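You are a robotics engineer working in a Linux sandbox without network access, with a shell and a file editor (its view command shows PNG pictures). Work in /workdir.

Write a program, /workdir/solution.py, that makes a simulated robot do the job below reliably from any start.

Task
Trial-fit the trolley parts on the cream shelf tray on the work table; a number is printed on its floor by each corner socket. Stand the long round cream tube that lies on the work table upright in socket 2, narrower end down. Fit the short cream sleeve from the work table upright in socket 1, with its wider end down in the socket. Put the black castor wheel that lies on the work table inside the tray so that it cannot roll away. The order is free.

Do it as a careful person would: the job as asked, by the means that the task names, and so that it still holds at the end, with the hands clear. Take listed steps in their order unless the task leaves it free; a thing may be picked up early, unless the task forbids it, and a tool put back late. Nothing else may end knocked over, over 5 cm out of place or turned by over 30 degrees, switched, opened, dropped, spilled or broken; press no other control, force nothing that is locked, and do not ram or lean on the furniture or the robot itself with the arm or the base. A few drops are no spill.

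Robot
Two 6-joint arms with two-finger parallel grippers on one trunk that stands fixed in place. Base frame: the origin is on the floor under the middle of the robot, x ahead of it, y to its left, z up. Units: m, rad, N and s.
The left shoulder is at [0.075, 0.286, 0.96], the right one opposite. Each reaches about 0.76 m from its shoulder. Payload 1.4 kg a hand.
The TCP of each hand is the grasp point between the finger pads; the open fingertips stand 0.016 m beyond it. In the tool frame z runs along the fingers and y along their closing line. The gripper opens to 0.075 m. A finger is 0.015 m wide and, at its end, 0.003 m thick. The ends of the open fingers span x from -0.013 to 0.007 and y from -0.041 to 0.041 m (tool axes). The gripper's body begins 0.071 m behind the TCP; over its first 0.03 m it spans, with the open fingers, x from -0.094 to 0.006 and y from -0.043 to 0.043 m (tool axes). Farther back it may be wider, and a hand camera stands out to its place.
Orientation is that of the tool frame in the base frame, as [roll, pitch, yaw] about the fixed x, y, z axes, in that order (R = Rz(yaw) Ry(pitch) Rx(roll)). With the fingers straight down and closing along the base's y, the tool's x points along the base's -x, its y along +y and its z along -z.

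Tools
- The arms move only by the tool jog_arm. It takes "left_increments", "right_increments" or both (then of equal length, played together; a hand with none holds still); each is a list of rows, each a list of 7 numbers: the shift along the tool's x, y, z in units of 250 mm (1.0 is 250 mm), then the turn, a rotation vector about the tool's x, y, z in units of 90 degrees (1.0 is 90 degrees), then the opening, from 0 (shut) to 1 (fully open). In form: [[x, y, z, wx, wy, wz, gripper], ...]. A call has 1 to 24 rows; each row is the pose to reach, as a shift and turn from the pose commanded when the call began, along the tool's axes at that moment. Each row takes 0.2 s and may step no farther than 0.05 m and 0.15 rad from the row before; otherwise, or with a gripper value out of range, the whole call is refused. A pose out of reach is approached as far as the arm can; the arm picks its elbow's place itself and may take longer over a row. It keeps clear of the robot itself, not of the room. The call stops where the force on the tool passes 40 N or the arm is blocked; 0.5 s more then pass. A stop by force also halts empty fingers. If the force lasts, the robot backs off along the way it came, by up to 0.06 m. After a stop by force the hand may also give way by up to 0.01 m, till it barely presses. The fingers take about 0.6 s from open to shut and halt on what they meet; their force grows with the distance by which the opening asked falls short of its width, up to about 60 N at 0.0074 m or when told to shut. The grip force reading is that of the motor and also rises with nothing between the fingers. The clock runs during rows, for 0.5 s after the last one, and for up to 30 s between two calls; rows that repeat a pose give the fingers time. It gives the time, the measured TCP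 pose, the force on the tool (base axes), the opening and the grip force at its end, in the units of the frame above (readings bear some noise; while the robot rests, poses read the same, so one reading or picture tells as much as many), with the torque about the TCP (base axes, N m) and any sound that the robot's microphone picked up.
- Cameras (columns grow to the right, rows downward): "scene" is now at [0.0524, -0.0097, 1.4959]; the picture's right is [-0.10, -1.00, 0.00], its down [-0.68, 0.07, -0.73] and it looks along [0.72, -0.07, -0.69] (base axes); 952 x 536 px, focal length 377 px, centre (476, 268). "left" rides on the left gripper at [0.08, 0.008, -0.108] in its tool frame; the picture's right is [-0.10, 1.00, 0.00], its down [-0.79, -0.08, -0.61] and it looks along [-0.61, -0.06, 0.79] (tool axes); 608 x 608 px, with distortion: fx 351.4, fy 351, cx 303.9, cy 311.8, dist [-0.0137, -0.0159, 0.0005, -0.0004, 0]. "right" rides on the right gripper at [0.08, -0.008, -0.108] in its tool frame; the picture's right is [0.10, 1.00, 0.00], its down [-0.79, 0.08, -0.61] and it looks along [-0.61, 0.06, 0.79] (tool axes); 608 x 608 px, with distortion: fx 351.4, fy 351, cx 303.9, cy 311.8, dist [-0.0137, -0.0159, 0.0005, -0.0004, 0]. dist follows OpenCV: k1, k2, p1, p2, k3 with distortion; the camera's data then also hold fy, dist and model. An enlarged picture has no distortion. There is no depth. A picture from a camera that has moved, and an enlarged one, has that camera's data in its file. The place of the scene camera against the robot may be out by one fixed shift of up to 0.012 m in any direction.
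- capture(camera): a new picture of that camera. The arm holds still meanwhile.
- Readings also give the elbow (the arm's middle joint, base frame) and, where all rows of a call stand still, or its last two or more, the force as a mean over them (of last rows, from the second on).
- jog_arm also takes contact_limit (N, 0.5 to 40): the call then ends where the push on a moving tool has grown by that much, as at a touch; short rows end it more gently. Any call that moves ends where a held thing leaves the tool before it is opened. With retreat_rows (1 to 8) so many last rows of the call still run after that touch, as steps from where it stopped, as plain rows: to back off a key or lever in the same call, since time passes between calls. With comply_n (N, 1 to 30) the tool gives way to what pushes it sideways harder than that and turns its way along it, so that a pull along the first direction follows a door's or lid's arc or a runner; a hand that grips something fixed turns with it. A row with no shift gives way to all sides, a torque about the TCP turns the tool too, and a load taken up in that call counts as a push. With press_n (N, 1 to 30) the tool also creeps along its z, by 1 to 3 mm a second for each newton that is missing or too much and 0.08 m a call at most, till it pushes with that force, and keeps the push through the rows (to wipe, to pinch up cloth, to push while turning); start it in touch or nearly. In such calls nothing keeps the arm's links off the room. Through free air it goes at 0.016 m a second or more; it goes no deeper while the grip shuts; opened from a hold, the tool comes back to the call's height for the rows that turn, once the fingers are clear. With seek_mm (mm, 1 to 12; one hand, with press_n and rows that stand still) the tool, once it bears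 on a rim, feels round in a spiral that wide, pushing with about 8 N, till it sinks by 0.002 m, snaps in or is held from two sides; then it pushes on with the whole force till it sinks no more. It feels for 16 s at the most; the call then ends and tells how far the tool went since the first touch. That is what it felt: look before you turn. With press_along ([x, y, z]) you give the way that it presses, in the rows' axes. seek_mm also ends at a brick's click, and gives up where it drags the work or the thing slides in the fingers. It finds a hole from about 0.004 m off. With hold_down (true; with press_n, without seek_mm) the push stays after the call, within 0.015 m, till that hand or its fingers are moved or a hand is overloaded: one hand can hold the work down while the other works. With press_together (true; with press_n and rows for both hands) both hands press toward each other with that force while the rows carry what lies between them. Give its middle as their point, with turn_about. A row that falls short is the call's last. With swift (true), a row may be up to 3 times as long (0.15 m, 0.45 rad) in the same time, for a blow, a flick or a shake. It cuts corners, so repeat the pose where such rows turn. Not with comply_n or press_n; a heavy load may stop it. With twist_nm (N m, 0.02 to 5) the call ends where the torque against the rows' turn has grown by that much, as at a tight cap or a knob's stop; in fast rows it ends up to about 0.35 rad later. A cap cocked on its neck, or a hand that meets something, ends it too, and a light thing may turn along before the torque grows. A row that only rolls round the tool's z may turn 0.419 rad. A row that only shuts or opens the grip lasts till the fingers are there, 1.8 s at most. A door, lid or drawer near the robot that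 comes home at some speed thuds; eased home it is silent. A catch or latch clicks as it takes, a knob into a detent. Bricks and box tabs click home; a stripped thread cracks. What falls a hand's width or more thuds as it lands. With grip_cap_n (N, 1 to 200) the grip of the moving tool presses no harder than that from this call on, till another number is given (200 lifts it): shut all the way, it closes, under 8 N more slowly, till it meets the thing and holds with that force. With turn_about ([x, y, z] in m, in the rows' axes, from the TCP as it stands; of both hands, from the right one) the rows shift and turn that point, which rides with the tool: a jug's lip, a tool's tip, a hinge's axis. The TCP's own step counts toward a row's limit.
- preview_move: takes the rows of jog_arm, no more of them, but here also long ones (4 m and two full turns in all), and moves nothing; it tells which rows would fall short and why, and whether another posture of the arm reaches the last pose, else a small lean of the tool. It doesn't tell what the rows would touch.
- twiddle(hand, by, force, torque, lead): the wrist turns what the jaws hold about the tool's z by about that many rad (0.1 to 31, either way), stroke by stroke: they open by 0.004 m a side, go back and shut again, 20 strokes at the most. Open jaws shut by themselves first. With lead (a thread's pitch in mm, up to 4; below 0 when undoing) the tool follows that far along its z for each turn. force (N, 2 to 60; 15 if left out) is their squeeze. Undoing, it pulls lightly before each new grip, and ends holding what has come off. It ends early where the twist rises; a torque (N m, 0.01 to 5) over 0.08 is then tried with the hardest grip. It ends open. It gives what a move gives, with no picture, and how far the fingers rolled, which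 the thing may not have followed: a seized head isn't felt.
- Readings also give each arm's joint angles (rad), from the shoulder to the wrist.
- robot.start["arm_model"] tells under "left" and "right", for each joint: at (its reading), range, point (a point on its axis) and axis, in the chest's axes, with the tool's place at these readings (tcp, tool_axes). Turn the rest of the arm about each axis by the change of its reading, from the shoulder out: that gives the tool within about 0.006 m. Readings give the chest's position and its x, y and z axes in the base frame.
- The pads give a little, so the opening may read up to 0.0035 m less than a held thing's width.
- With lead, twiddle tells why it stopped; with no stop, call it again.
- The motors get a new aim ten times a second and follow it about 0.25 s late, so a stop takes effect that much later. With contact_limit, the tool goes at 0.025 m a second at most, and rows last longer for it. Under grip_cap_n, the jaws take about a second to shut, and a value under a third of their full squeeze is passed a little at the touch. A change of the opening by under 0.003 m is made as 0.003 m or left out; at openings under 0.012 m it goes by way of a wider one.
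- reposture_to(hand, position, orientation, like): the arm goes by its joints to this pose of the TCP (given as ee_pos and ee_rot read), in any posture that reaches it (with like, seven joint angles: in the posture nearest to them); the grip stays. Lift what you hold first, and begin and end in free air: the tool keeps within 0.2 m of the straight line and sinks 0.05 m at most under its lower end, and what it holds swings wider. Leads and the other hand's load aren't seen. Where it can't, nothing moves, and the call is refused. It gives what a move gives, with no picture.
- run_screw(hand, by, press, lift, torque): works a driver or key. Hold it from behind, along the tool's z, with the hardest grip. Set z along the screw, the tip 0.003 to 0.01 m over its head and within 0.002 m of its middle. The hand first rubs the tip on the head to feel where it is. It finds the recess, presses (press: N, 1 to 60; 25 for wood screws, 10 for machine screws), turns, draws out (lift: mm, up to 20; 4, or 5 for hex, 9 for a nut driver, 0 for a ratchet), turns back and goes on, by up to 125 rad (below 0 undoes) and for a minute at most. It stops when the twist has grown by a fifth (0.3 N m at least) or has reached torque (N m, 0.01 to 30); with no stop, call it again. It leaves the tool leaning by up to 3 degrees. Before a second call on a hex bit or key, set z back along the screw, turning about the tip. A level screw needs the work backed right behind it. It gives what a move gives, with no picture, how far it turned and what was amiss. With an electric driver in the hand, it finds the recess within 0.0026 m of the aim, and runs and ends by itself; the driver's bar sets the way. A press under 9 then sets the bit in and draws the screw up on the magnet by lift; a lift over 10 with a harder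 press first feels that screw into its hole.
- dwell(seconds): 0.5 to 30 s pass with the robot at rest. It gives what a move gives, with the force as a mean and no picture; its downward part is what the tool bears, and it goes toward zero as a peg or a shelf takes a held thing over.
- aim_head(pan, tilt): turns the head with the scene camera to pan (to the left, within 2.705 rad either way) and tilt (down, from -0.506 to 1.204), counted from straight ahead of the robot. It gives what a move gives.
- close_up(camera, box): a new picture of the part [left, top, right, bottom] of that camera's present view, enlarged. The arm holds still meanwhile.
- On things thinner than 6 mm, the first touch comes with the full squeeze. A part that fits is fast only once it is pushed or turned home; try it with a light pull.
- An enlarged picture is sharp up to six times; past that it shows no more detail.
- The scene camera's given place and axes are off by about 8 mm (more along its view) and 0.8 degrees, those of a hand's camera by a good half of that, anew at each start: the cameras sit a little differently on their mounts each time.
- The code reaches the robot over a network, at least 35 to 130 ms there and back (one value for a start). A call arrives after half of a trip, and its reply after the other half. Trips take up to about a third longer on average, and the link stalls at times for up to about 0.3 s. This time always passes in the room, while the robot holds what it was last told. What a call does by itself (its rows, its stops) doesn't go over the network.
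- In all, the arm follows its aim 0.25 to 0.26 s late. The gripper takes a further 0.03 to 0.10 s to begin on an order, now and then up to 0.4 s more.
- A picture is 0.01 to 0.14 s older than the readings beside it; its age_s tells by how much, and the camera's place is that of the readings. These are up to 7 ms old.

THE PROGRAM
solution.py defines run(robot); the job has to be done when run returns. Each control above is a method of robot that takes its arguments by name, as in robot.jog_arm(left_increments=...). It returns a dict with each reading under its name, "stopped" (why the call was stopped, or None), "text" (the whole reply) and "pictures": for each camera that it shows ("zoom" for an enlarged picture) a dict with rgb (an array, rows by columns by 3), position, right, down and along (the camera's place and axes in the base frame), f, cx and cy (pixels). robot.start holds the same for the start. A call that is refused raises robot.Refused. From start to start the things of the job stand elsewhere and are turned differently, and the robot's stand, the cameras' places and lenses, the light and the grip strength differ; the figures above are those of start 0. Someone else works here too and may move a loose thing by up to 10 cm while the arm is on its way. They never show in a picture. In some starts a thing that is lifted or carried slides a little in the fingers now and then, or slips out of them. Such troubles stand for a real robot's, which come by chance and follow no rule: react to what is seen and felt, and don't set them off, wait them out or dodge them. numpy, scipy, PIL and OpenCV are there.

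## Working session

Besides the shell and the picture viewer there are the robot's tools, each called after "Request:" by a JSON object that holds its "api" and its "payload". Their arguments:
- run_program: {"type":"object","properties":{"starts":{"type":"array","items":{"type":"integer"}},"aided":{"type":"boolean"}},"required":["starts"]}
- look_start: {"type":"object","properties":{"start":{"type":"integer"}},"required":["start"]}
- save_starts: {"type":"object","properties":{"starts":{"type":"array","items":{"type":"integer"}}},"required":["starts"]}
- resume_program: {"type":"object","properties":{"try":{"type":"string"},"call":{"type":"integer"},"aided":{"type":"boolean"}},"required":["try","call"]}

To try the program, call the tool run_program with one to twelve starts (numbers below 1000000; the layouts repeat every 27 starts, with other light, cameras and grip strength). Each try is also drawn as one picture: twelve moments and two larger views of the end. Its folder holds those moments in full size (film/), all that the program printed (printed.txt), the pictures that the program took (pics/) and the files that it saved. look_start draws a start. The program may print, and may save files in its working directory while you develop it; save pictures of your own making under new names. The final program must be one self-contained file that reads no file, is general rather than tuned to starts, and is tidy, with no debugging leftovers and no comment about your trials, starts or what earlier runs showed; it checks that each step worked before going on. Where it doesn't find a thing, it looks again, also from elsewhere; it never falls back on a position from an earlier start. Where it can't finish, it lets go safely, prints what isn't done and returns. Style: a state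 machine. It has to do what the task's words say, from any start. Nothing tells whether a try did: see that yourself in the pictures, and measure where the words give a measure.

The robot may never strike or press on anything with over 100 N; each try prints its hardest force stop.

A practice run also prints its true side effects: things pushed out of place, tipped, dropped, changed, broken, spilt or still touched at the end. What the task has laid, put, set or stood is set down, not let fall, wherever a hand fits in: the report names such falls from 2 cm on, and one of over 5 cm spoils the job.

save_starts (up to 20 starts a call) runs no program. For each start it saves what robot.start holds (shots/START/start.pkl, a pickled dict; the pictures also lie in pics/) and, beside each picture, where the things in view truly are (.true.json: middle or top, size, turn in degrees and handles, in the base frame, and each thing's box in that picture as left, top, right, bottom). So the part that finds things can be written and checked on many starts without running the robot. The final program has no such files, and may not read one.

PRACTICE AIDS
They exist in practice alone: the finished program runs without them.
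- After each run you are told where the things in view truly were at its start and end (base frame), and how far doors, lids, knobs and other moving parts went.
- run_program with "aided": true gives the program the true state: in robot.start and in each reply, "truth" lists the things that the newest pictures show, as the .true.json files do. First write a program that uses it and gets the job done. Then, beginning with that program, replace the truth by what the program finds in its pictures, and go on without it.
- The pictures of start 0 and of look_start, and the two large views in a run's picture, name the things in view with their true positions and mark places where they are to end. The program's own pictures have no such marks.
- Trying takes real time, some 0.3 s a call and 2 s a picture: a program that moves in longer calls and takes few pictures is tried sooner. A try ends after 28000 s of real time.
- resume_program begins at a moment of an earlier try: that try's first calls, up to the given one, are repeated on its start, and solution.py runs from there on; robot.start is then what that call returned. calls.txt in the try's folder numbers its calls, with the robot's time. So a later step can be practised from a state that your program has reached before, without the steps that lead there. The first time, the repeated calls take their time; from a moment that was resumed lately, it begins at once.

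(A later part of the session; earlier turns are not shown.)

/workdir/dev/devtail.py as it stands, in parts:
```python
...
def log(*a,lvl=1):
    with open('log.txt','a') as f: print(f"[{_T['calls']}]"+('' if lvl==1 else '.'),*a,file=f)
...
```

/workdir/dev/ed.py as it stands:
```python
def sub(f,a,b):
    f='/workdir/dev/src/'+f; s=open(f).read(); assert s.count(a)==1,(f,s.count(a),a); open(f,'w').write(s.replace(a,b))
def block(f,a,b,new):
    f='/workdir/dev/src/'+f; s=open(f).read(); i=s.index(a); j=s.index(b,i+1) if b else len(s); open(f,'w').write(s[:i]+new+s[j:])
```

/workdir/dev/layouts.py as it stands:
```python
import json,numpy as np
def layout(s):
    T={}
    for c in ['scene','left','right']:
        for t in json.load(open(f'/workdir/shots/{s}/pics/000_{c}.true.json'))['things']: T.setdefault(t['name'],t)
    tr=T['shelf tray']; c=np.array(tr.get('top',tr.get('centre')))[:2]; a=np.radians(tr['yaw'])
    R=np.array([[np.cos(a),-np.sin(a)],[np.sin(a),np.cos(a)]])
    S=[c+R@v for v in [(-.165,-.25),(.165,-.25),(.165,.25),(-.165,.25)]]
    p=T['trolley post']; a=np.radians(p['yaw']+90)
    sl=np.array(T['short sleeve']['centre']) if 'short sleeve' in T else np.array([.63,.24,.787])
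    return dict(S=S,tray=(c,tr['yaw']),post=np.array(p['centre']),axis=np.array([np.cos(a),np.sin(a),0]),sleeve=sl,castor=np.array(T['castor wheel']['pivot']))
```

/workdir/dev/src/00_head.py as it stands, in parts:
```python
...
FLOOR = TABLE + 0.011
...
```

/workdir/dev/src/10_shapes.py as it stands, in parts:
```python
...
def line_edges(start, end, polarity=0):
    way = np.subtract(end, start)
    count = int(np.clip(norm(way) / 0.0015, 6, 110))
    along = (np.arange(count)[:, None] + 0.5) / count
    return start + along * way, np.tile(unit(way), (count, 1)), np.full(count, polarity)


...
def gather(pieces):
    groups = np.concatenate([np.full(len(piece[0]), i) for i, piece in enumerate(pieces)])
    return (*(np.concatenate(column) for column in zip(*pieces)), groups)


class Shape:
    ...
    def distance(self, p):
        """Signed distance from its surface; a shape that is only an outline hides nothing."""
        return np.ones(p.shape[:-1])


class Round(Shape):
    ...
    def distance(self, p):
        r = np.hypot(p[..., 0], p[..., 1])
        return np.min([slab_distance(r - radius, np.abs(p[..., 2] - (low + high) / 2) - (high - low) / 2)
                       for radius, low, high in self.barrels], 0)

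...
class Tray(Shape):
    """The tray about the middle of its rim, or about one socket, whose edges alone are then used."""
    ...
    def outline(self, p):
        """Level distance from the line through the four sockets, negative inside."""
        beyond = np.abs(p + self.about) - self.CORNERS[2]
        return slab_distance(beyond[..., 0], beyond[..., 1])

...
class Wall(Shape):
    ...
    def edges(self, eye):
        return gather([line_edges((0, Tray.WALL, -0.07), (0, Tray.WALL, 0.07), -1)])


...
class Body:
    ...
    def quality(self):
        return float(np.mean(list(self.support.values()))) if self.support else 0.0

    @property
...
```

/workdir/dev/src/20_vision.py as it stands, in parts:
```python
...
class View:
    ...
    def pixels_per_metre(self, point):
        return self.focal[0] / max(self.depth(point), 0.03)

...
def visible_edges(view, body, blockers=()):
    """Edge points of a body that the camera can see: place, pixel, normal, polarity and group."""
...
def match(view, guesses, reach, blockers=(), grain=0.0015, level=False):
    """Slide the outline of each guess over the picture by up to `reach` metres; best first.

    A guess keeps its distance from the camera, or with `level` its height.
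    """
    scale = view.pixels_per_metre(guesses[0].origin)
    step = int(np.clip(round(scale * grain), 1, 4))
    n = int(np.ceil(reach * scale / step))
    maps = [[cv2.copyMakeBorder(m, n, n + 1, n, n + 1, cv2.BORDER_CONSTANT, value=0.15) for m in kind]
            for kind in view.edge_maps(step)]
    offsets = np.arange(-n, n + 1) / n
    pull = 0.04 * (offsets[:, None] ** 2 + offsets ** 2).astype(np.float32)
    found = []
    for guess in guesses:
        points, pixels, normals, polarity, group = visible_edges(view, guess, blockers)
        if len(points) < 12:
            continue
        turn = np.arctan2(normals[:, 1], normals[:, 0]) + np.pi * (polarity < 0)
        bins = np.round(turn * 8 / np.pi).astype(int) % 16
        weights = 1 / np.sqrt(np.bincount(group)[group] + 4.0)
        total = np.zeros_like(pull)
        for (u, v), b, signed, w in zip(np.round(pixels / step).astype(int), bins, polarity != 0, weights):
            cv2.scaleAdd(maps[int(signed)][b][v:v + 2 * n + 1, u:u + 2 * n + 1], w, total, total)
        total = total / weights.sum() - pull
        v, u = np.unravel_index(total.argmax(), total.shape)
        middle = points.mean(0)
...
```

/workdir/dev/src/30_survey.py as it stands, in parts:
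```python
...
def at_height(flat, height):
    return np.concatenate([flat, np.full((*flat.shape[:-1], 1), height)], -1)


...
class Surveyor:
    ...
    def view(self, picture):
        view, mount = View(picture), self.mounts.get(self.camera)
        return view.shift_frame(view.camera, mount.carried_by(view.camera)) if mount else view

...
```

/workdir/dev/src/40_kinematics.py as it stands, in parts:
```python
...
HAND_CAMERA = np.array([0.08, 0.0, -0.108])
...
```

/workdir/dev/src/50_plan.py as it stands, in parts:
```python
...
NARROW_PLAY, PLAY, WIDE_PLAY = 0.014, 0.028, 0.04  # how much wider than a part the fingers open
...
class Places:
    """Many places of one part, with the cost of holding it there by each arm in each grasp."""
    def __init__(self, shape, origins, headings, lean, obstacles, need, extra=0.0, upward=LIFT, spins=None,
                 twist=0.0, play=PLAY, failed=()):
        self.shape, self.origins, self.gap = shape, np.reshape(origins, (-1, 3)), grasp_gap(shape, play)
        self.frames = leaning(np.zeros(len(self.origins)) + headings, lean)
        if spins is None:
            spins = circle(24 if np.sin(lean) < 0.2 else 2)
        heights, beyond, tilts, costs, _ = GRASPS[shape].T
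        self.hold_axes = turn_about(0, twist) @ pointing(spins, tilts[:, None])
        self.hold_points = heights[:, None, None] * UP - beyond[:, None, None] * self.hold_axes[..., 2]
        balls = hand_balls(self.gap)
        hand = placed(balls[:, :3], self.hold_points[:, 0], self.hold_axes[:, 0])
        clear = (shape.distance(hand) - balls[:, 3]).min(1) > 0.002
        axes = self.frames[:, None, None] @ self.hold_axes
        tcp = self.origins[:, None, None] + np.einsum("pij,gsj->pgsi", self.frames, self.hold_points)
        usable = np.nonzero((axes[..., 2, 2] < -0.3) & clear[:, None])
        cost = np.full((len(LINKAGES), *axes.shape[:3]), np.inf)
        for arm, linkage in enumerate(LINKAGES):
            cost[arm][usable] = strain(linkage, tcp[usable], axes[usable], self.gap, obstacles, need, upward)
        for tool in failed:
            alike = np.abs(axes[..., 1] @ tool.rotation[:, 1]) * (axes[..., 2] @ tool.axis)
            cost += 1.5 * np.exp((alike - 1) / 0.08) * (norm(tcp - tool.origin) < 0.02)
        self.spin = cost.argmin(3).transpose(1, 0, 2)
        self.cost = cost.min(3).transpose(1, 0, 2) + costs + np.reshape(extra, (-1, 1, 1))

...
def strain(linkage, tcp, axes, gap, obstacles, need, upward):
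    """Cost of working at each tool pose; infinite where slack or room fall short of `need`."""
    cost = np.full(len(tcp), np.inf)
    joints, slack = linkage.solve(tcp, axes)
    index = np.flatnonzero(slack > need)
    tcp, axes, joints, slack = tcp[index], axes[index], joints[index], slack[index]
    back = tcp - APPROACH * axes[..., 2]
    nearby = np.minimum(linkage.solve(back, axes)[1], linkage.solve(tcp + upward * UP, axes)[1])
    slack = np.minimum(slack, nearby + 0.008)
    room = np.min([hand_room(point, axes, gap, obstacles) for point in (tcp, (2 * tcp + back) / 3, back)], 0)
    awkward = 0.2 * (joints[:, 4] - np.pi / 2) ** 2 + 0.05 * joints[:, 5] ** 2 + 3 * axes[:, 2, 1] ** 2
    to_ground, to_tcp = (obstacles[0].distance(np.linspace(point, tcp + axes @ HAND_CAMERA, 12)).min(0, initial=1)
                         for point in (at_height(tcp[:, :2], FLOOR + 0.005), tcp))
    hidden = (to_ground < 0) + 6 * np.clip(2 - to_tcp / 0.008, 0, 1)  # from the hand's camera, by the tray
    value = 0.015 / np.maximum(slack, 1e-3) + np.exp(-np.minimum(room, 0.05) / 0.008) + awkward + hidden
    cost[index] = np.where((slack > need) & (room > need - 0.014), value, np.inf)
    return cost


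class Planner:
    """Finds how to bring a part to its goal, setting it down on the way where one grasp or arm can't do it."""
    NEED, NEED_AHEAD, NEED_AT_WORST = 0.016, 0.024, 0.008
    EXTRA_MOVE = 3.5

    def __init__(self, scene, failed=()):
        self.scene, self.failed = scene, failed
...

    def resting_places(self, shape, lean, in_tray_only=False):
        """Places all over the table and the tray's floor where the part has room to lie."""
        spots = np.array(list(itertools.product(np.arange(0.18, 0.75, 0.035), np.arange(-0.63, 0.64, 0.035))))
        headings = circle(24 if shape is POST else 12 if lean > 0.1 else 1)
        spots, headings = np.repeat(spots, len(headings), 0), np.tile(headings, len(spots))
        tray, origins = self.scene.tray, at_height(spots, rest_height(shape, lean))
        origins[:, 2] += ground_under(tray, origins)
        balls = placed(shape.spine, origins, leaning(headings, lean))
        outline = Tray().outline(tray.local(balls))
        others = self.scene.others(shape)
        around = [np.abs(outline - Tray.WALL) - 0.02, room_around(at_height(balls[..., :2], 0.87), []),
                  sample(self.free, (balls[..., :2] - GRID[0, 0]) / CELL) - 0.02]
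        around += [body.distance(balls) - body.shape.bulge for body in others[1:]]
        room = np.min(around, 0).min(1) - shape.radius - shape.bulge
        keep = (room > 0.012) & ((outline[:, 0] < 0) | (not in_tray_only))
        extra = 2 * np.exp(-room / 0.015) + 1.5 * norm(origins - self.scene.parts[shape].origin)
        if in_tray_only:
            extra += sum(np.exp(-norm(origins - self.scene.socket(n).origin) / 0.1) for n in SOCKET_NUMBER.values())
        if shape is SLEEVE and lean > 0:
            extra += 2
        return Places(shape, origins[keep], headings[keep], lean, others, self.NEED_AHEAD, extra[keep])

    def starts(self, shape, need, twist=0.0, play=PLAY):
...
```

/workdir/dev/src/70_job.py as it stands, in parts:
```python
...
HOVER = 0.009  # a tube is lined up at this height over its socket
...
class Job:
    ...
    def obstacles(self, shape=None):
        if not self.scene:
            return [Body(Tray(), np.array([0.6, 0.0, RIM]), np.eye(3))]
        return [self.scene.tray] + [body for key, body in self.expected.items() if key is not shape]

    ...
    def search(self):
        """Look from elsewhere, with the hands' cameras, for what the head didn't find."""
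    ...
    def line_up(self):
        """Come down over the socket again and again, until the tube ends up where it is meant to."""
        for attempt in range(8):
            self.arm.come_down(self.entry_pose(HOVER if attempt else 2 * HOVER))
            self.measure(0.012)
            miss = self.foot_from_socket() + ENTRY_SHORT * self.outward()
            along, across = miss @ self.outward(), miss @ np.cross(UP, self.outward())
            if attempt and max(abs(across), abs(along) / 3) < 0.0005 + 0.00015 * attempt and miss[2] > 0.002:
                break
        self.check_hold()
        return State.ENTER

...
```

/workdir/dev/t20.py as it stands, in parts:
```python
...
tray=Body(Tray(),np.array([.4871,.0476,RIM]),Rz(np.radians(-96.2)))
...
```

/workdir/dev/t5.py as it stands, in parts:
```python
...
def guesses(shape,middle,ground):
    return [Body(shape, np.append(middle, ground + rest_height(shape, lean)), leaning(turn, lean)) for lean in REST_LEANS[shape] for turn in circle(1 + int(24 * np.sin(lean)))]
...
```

```bash
cd /workdir/dev; cat t17.py; cp -r src /tmp/src_before_ctx; cat > /tmp/e1.py <<'EOF'
import sys; sys.path.insert(0,'/workdir/dev')
from ed import *
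sub('20_vision.py','''    scale = view.pixels_per_metre(guesses[0].origin)
    step =''','''    outlines = [(guess, *visible_edges(view, guess, blockers)) for guess in guesses]
    outlines = [outline for outline in outlines if len(outline[1]) >= 12]
    if not outlines:
        return []
    scale = view.pixels_per_metre(outlines[0][1].mean(0))
    step =''')
sub('20_vision.py','''    for guess in guesses:
        points, pixels, normals, polarity, group = visible_edges(view, guess, blockers)
        if len(points) < 12:
            continue
''','''    for guess, points, pixels, normals, polarity, group in outlines:
''')
sub('10_shapes.py','''        return float(np.mean(list(self.support.values()))) if self.support else 0.0
''','''        """The mean support; one edge alone counts half, since it could be that of anything."""
        return sum(self.support.values()) / max(len(self.support), 2)
''')
sub('10_shapes.py','''        return gather([line_edges((0, Tray.WALL, -0.07), (0, Tray.WALL, 0.07), -1)])
''','''        return gather([line_edges((0, Tray.WALL, low), (0, Tray.WALL, low + 0.07), -1) for low in (-0.07, 0)])
''')
# planner: the view of the hand's camera only matters where it is used
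sub('50_plan.py','''                 twist=0.0, play=PLAY, failed=()):''','''                 twist=0.0, play=PLAY, failed=(), watched=True):''')
sub('50_plan.py','''        for tool in failed:
            alike''','''        if watched:
            reached = np.isfinite(cost).any(0)
            cost[:, reached] += concealment(obstacles[0], tcp[reached], axes[reached])
        for tool in failed:
            alike''')
sub('50_plan.py','''    to_ground, to_tcp = (obstacles[0].distance(np.linspace(point, tcp + axes @ HAND_CAMERA, 12)).min(0, initial=1)
                         for point in (at_height(tcp[:, :2], FLOOR + 0.005), tcp))
    hidden = (to_ground < 0) + 6 * np.clip(2 - to_tcp / 0.008, 0, 1)  # from the hand's camera, by the tray
    value = 0.015 / np.maximum(slack, 1e-3) + np.exp(-np.minimum(room, 0.05) / 0.008) + awkward + hidden
    cost[index] = np.where((slack > need) & (room > need - 0.014), value, np.inf)
    return cost
''','''    value = 0.015 / np.maximum(slack, 1e-3) + np.exp(-np.minimum(room, 0.05) / 0.008) + awkward
    cost[index] = np.where((slack > need) & (room > need - 0.014), value, np.inf)
    return cost


def concealment(tray, tcp, axes):
    """Cost of the tray hiding from the hand's camera what lies between the fingers, or the ground under them."""
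    to_ground, to_tcp = (tray.distance(np.linspace(point, tcp + axes @ HAND_CAMERA, 12)).min(0, initial=1)
                         for point in (at_height(tcp[:, :2], FLOOR + 0.005), tcp))
    return (to_ground < 0) + 6 * np.clip(2 - to_tcp / 0.008, 0, 1)
''')
sub('50_plan.py','''        return Places(shape, origins[keep], headings[keep], lean, others, self.NEED_AHEAD, extra[keep])
''','''        return Places(shape, origins[keep], headings[keep], lean, others, self.NEED_AHEAD, extra[keep], watched=not final)
''')
sub('50_plan.py','''    def resting_places(self, shape, lean, in_tray_only=False):
        """Places all over the table and the tray's floor where the part has room to lie."""''','''    def resting_places(self, shape, lean, final=False):
        """Places on the table and the tray's floor where the part has room to lie; `final` ones are in the tray."""''')
sub('50_plan.py','(not in_tray_only))','(not final))')
sub('50_plan.py','        if in_tray_only:','        if final:')
EOF
python3 /tmp/e1.py; python3 t20.py; cat /tmp/a0.txt /tmp/b0.txt | sort -n | cut -c1-200
```

```text
# replay all approach sights of the post: does the foot search agree with the logged shift?
from hh import *
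import collections
out=[]
for run in sys.argv[1:]:
    L=open(f'/workdir/runs/{run}/log.txt').read().split('\n'); S=None; state=''; shape=''
    for l in L:
        m=re.match(r'\[(\d+)\] +trolley post \[(.*?)\] q .* lean (\S+) head (\S+) err',l)
        if m:
            ax=leaning(np.radians(float(m[4])),np.radians(float(m[3]))); S=Body(POST,np.array(eval(m[2]))/1000-.17*ax[:,2],ax)
        if ' move ' in l: shape=l.split()[2]; g=re.search(r'\[(.*?)\]',l[6:])[1].split(); row=[]; out.append((run,g[0],g[2],row))
        if '==' in l: state=l.split()[-1]
        m=re.match(r'\[(\d+)\] +sight Round',l)
        if m and shape=='long' and state=='PICK':
            n,side=picnum(run,int(m[1])); p,cam,tool=hand(run,n,side); view=HandView(p,cam,.063)
            expected=S.inside(tool); reach=.04
            across = np.linalg.svd(expected.axis[None])[2][1:]
            turns = [turn_by(np.array(pair) @ across) for pair in itertools.product((0, -0.08, 0.08), repeat=2)]
            about = expected.world(np.clip(expected.local(np.zeros(3))[2], 0, .34) * UP)
            guesses = [expected.moved(depth * reach * unit(about - view.eye), turn, about) for turn in turns for depth in (0, -0.25, 0.25, -0.5, 0.5)]
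            f=locate([view],guesses,reach,.01,.06,tries=12)
            s=f'{f.quality:.2f}/{expected.local(f.origin)[2]*1000:.0f}'+('F' if shows_foot(f) else '')
            if True:
                b=with_foot_fitted(view,f,())
                if abs(expected.local(b.origin)[2]-expected.local(f.origin)[2])>.003 or shows_foot(b)!=shows_foot(f): s+=f'->{b.quality:.2f}/{expected.local(b.origin)[2]*1000:.0f}F'
            row.append(s)
for o in out:
    if o[3]: print(o[0],o[1],o[2],' '.join(o[3]))
scale 3866.9176905959193 1853.007348945301 0.09087341084465823 1477.1741980668382
246 0.88 {3: 0.71, 6: 0.96, 7: 0.98} [ -4.  -0. -16.] 0.3672642707824707
scale 2512.407385496217 1858.554840011726 0.13986585218168993 1458.1140150166234
264 0.77 {2: 0.24, 3: 0.67, 4: 0.95, 5: 0.88, 6: 0.94, 7: 0.95} [ -5.  -0. -16.] 0.36097192764282227
0 ca:R0/30>[ .56 -.1 ]0T(56,29,61) sh:L47/45(57,29,60) lo:R150/120>[ .46 -.31]-90(66,33,59) lo:R64/66(58,79,80) 1s
1 ca:R0/30>[.5 . ]0T(50,35,64) sh:L47/35(60,32,60) lo:R150/105>[ .39 -.21]-75(63,25,56) lo:R64/66(54,61,71) 2s
2 ca:R0/30>[ .6 -.1]0T(46,55,65) sh:L47/45(60,62,73) TRAY[-.07  .  ]0L[.51 .08] lo:R64/70(51,41,69) BACKL[.44 .08] 0s
3 ca:R0/30>[ .56 -.07]0T(45,46,63) sh:L47/35(62,37,54) lo:R150/105>[ .36 -.31]-90(48,25,49) lo:R64/66(45,61,77) 3s
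4 ca:R0/45>[.6 . ]0T(50,48,66) sh:L47/35(57,35,55) lo:R150/105>[ .39 -.24]-90(60,30,55) lo:R64/66(51,48,72) 2s
5 ca:R0/30>[.5  .07]0T(50,41,70) sh:L47/35(49,24,51) lo:R150/120>[ .46 -.24]-90(63,23,63) lo:R64/66(58,69,75) 1s
6 ca:R0/45>[.6  .04]0T(50,42,69) sh:L47/45(55,35,58) lo:R150/120>[ .5  -.24]-90(69,29,67) lo:R64/66(63,63,71) 1s
7 ca:R0/15>[ .43 -.03]0T(47,50,62) TRAY[-.1  . ]0L[.45 .18] sh:R47/54(79,23,62) lo:R150/120>[.25 .11]0T(48,62,85) lo:L64/70(64,39,67) BACKL[.35 .18] 3s
8 ca:R0/45>[ .6  -.03]0T(48,70,74) sh:R47/45(76,46,59) TRAY[-.08  .  ]0L[.51 .11] lo:R64/70(51,41,69) BACKL[.43 .11] 0s
9 ca:R0/30>[ .6 -.1]0T(46,54,65) TRAY[. .]17L[.54 .3 ] sh:L47/54(72,53,57) lo:R64/70(51,47,80) 1s
10 ca:R0/15>[ .5  -.17]0T(47,44,55) TRAY[-.06  .  ]0R[ .41 -.01] sh:L47/45(69,56,63) lo:R64/70(49,71,82) BACKR[ .35 -.01] 0s
11 ca:R0/45>[.56 .04]0T(48,48,68) sh:L47/35(51,29,48) lo:R150/120>[ .39 -.28]-90(56,24,60) lo:R64/66(48,62,103) 2s
12 ca:R0/30>[.53 .04]0T(51,54,70) sh:L47/35(67,62,61) lo:R64/70(56,43,70) 0s
13 ca:R0/0>[ .43 -.03]0T(53,48,74) TRAY[-.1  -.03]0R[ .46 -.14] sh:L47/35>[.46 .07]0T(49,21,58) sh:R47/54(80,40,62) lo:R150/120>[.25 .04]15T(61,43,74) lo:L64/70(68,38,67) BACKR[ .36 -.17] 4s
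14 ca:R0/15>[ .39 -.1 ]0(60,30,56) ca:L0/30>[.6  .14]0T(68,24,62) sh:L47/45(50,24,52) lo:R150/120>[ .46 -.17]-75(66,18,68) lo:R64/66(65,62,73) 3s
15 ca:R0/30>[.5  .07]0T(51,38,70) sh:L47/35(52,18,47) lo:R150/120>[ .46 -.17]-75(66,18,68) lo:R64/66(65,68,76) 1s
16 ca:R0/30>[.39 .14]0T(55,41,72) TRAY[-.07 -.06]0L[.41 .03] sh:L47/35>[.5  .18]0T(45,18,54) sh:R47/54(73,18,66) lo:L150/120>[.29 .25]-30T(81,57,58) lo:L64/70(58,41,71) BACKL[ .34 -.03] 4s
17 ca:R0/15>[ .5  -.21]0T(46,43,53) TRAY[-.05  .03]0L[.41 .03] sh:L47/54(72,53,66) lo:R150/120>[ .29 -.45]-90(41,21,46) lo:R64/70(38,73,86) BACKL[.36 .06] 2s
18 ca:R0/15>[.39 .  ]0T(49,43,62) TRAY[-.06  .06]0L[.46 .21] sh:L47/35>[.5  .14]0T(62,20,57) sh:R47/54(71,21,64) lo:R150/105>[ .29 -.17]-60(49,18,58) lo:L80/132>[.29 .42]90(77,74,61) lo:L64/70(36,55,6
19 ca:R0/0>[.39 .  ]0T(53,49,75) TRAY[-.07  .  ]0R[ .43 -.13] sh:L47/35>[.5  .11]0T(50,19,57) sh:R47/54(71,27,63) lo:R150/120>[.25 .14]-15T(61,62,91) lo:L64/70(62,43,66) BACKR[ .36 -.13] 4s
20 ca:R0/30>[.53 .  ]0T(50,38,66) sh:L47/35(48,25,60) lo:R150/120>[ .46 -.24]-90(63,23,63) lo:R64/66(58,65,71) 1s
21 ca:R0/15>[ .53 -.21]0T(47,43,57) TRAY[-.05  .  ]0R[ .41 -.07] sh:L47/45(58,65,63) lo:R64/70(49,66,82) BACKR[ .36 -.07] 0s
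22 ca:R0/30>[ .53 -.03]0T(50,34,62) sh:L47/35(50,31,55) lo:R150/120>[ .46 -.24]-90(63,23,63) lo:R64/66(58,65,71) 1s
23 ca:R0/30>[.53 .  ]0T(56,32,66) sh:L47/45(58,56,67) lo:R150/120>[ .5  -.24]-90(69,29,67) lo:R64/66(63,70,70) 1s
24 ca:R0/45>[.43 .21]0T(66,37,78) TRAY[-.04  .  ]-26L[.32 .45] sh:L47/35>[.29 .63]0(54,34,35) sh:L47/54(44,72,64) lo:R80/132>[ .39 -.14]60(69,31,69) lo:L64/66(88,56,56) BACKL[.34 .52] 6s
25 ca:R0/30>[.53 .04]0T(50,42,70) sh:L47/45(52,37,61) lo:R150/120>[ .46 -.24]-90(63,23,63) lo:R64/66(58,68,73) 1s
26 ca:R0/15>[.36 .07]0T(51,40,69) TRAY[-.06 -.03]9R[ .38 -.05] sh:L47/35>[.46 .11]0T(68,51,58) sh:R47/54(73,30,64) lo:R150/120>[.25 .14]-15T(64,54,91) lo:L64/70(62,43,65) BACKR[ .35 -.1 ] 4s
```

```bash
cd /workdir/dev; python3 - <<'EOF'
import sys; sys.path.insert(0,'/workdir/dev')
from ed import *
sub('10_shapes.py','''        return gather([line_edges((0, Tray.WALL, low), (0, Tray.WALL, low + 0.07), -1) for low in (-0.07, 0)])
''','''        stops = np.linspace((0, Tray.WALL, -0.07), (0, Tray.WALL, 0.07), 5)
        return gather([line_edges(a, b, -1) for a, b in zip(stops, stops[1:])])
''')
EOF
(python3 t4.py $(seq 0 13) > /tmp/a1.txt &  python3 t4.py $(seq 14 26) > /tmp/b1.txt; wait); diff <(cat /tmp/a0.txt /tmp/b0.txt | sort -n | sed 's/ [0-9]*s$//') <(cat /tmp/a1.txt /tmp/b1.txt | sort -n| sed 's/ [0-9]*s$//') | cut -c1-220
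```

```text
7,8c7,8
< 6 ca:R0/45>[.6  .04]0T(50,42,69) sh:L47/45(55,35,58) lo:R150/120>[ .5  -.24]-90(69,29,67) lo:R64/66(63,63,71)
< 7 ca:R0/15>[ .43 -.03]0T(47,50,62) TRAY[-.1  . ]0L[.45 .18] sh:R47/54(79,23,62) lo:R150/120>[.25 .11]0T(48,62,85) lo:L64/70(64,39,67) BACKL[.35 .18]
---
> 6 ca:R0/45>[.6 . ]0T(50,44,72) sh:L47/45(55,35,58) lo:R150/120>[ .5  -.24]-90(69,29,67) lo:R64/66(63,63,71)
> 7 ca:R0/15>[ .43 -.03]0T(47,50,62) TRAY[-.1  . ]0L[.45 .18] sh:L47/35>[.5  .07]0T(54,23,58) sh:R47/54(71,30,62) lo:R150/120>[.25 .11]0T(48,62,85) lo:L64/70(64,39,67) BACKL[.35 .18]
25c25
< 24 ca:R0/45>[.43 .21]0T(66,37,78) TRAY[-.04  .  ]-26L[.32 .45] sh:L47/35>[.29 .63]0(54,34,35) sh:L47/54(44,72,64) lo:R80/132>[ .39 -.14]60(69,31,69) lo:L64/66(88,56,56) BACKL[.34 .52]
---
> 24 ca:R0/45>[.43 .21]0T(66,37,78) TRAY[-.04  .  ]-26L[.32 .45] sh:L47/54(42,97,64) lo:R80/132>[ .39 -.14]60(69,31,69) lo:L64/66(88,56,56) BACKL[.34 .52]
```

```bash
cd /workdir; cat dev/t14.py; python3 - <<'EOF'
import glob,re
rows=[]
for d in sorted(glob.glob('/workdir/runs/02[6-9]_*')):
    try: L=open(d+'/log.txt').read().split('\n')
    except: continue
    seq=[];shape=''
    for l in L:
        if ' move ' in l: shape=l.split()[2]
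        if '== LINE_UP' in l: seq=[]
        m=re.search(r'miss rtz (\[.*?\])',l)
        if m: seq.append(eval(m[1]))
        m=re.search(r'entered rtz (\[.*?\])',l)
        if m and seq:
            e=eval(m[1]); print(d[-13:].ljust(14),shape,len(seq),[s[2] for s in seq],'last',seq[-1],'->',e,'' if e[2]<-5 else 'RIM'); seq=[]
EOF
```

```text
import glob,re,sys
rows=[]
for f in sorted(glob.glob('/workdir/runs/0[12]*/log.txt')):
    run=f.split('/')[-2]
    if int(run[:3])<int(sys.argv[1]): continue
    cur=None; mv=''
    for l in open(f):
        if ' move ' in l: mv=re.search(r'move (\w+) \w+ \w+ (\w+) \[(.*?)\]',l); mv=mv and (mv[1],mv[2][0],mv[3].split()[2])
        if '== CARRY_TO_SOCKET' in l: cur=dict(run=run,mv=mv,z=[],t=[],slack=None,ent=[]); rows.append(cur)
        if cur is None: continue
        m=re.search(r'hold \[(.*?),',l)
        if m and cur['slack'] is None: cur['slack']=float(m[1])
        m=re.search(r'miss rtz \[(.*?)\]',l)
        if m: v=eval('['+m[1]+']'); cur['z'].append(round(v[2])); cur['t'].append(v[1])
        m=re.search(r'entered rtz \[(.*?)\]',l)
        if m: cur['ent'].append(round(eval('['+m[1]+']')[2]))
        if 'SHORT' in l: cur['ent'].append('S')
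        if '== SURVEY' in l: cur=None
for r in sorted(rows,key=lambda r:r['slack'] or 0):
    if (r['slack'] or 0)<float(sys.argv[2]): print(r['run'],r['mv'],r['slack'],r['z'][1:],r['ent'])
print(len(rows))
/027_start108  short 2 [20.6, 8.1] last [-2.0, -0.3, 8.1] -> [-0.7, -0.7, -16.1] 
/027_start109  short 2 [17.6, 9.1] last [-2.5, 0.3, 9.1] -> [-0.1, -0.4, -17.1] 
/027_start109  long 3 [19.3, 8.7, 7.7] last [-1.8, 0.5, 7.7] -> [-0.0, -0.3, -15.4] 
/027_start110  short 2 [14.4, 12.2] last [-0.9, 0.3, 12.2] -> [-1.0, -0.4, -16.1] 
/027_start110  long 6 [18.3, 9.8, 6.6, 9.4, 10.8, 7.6] last [-2.0, 0.0, 7.6] -> [0.0, -0.2, -14.5] 
/027_start114  short 2 [15.6, 9.9] last [-3.1, 0.1, 9.9] -> [-0.5, -1.3, -16.2] 
/027_start120  short 3 [22.5, 9.4, 8.8] last [-2.3, -0.4, 8.8] -> [-0.8, -0.8, -16.1] 
/027_start120  long 2 [21.0, 6.7] last [-3.1, -0.4, 6.7] -> [1.1, 0.6, -15.4] 
/027_start124  short 2 [14.4, 13.8] last [-0.3, 0.2, 13.8] -> [-1.6, -0.1, -16.5] 
/027_start124  long 3 [18.7, 10.1, 6.8] last [-2.5, -0.1, 6.8] -> [-0.5, -0.2, -15.3] 
/027_start126  short 3 [16.5, 9.3, 7.9] last [-1.8, -0.7, 7.9] -> [-0.8, 0.0, -13.2] 
/027_start126  long 5 [18.7, 5.5, 11.7, 5.7, 11.5] last [-0.5, 0.4, 11.5] -> [-0.5, 0.4, -15.6] 
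/027_start129  short 4 [21.9, 9.8, 8.1, 7.8] last [-2.9, 0.1, 7.8] -> [-1.3, 0.0, -16.4] 
/027_start129  long 3 [20.1, 8.3, 8.1] last [-3.1, 0.5, 8.1] -> [0.9, -0.1, -13.1] 
/027_start131  short 2 [15.4, 9.4] last [-3.2, 0.2, 9.4] -> [-0.7, 1.3, -16.7] 
/027_start131  long 2 [17.6, 9.5] last [-0.9, -0.2, 9.5] -> [0.1, 0.2, -15.7] 
/027_start134  long 5 [23.6, 9.4, 10.6, 7.4, 9.3] last [-1.3, -1.1, 9.3] -> [-0.8, 0.2, -16.1] 
s/029_start10  short 4 [15.6, 11.0, 9.7, 5.0] last [-4.5, -0.9, 5.0] -> [10.0, -0.3, 0.3] RIM
s/029_start10  short 4 [23.7, 8.8, 10.1, 9.5] last [-3.1, 0.5, 9.5] -> [-0.5, -0.5, -16.0] 
s/029_start10  long 7 [22.1, 5.9, 12.3, 8.0, 8.7, 8.0, 10.0] last [-2.0, 0.9, 10.0] -> [0.2, 0.5, -15.2] 
/029_start108  short 2 [19.2, 7.7] last [-1.3, -0.0, 7.7] -> [-0.8, -0.6, -16.0] 
/029_start108  long 4 [15.8, 8.3, 7.3, 9.9] last [-1.8, 0.9, 9.9] -> [-0.1, -0.3, -15.4] 
/029_start114  short 4 [20.5, 8.9, 8.9, 8.0] last [-1.2, 0.2, 8.0] -> [-2.3, 0.2, -15.6] 
/029_start114  long 2 [19.0, 8.6] last [-2.0, 0.6, 8.6] -> [-0.7, 0.7, -15.3] 
s/029_start13  short 3 [20.9, 8.8, 8.4] last [-1.8, -0.3, 8.4] -> [-0.7, -0.9, -15.7] 
s/029_start13  long 4 [18.2, 9.0, 9.0, 10.0] last [-2.1, -0.1, 10.0] -> [0.8, 0.6, -15.6] 
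/029_start134  short 3 [17.5, 9.0, 9.0] last [-2.6, -0.8, 9.0] -> [-0.6, 0.9, -15.7] 
/029_start134  long 4 [19.8, 9.0, 6.5, 6.5] last [-4.0, 0.9, 6.5] -> [-0.2, -0.4, -14.9] 
s/029_start24  short 6 [21.7, 5.2, 13.6, 9.8, 8.5, 6.5] last [-3.8, 0.4, 6.5] -> [-0.2, 0.3, -14.6] 
s/029_start24  long 3 [18.2, 8.8, 9.5] last [-3.2, -0.5, 9.5] -> [0.2, -0.1, -15.4] 
ns/029_start7  long 7 [27.8, 10.0, 7.3, 8.2, 9.7, 9.2, 8.5] last [-3.0, -0.9, 8.5] -> [0.0, -0.3, -15.2] 
ns/029_start7  short 2 [17.7, 7.6] last [-2.3, 0.1, 7.6] -> [0.2, -0.1, -15.8] 
s/029_start71  short 3 [22.2, 4.9, 11.3] last [-0.9, -0.8, 11.3] -> [-0.3, 1.4, -16.6] 
s/029_start71  long 3 [16.6, 8.9, 9.5] last [-2.8, -0.7, 9.5] -> [0.3, -0.6, -15.5] 
```

```bash
cd /workdir/dev; python3 - <<'EOF'
import sys; sys.path.insert(0,'/workdir/dev')
from ed import *
sub('70_job.py','''            if attempt and max(abs(across), abs(along) / 3) < 0.0005 + 0.00015 * attempt and miss[2] > 0.002:
''','''            if attempt and max(abs(across), abs(along) / 3, abs(miss[2] - HOVER) / 4) < 0.0005 + 0.00015 * attempt:
''')
EOF
./build.sh; cat build.sh; cat lg.sh; timeout 500 python3 t17.py 029_start13 029_start24 029_start7 2>&1 | cut -c1-200
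```

```text
1968 ../solution.py
#!/bin/bash
# build.sh [final]
cd /workdir/dev
if [ "$1" = final ]; then cat src/*.py | grep -v '#DBG' > ../solution.py; else cat src/*.py devtail.py > ../solution.py; fi
python -m py_compile ../solution.py && wc -l ../solution.py
#!/bin/bash
# lg.sh RUN PATTERN
grep -v '\]\.' /workdir/runs/$1/log.txt | grep -E "${2:-.}" | cut -c1-${3:-170}
029_start13 0.15 2.09 0.97/-18 0.97/21 0.78/0
029_start13 0.15 1.83 0.89/-16
029_start13 0.08 1.83 0.80/-12F 0.72/-11F 0.76/-11F 0.74/-11F
029_start13 0.06 1.22 0.90/-6F 0.91/-5F 0.89/-6F 0.91/-6F
029_start13 0.06 1.22 0.91/-6F 0.89/-5F 0.91/-6F 0.93/-6F
029_start24 0.08 2.3 0.81/4F 0.80/3F 0.77/2F 0.80/3F 0.76/2F
029_start24 0.06 1.22 0.90/1F 0.92/2F 0.92/0F
029_start7 0.15 2.09 0.98/-17 0.97/13 0.77/4
029_start7 0.15 1.83 0.43/12
029_start7 0.15 2.09 0.97/-15->0.92/23F 0.97/6 0.75/5 0.75/-5
029_start7 0.06 1.22 0.90/4F 0.93/2F 0.91/-1F 0.91/-4F
```

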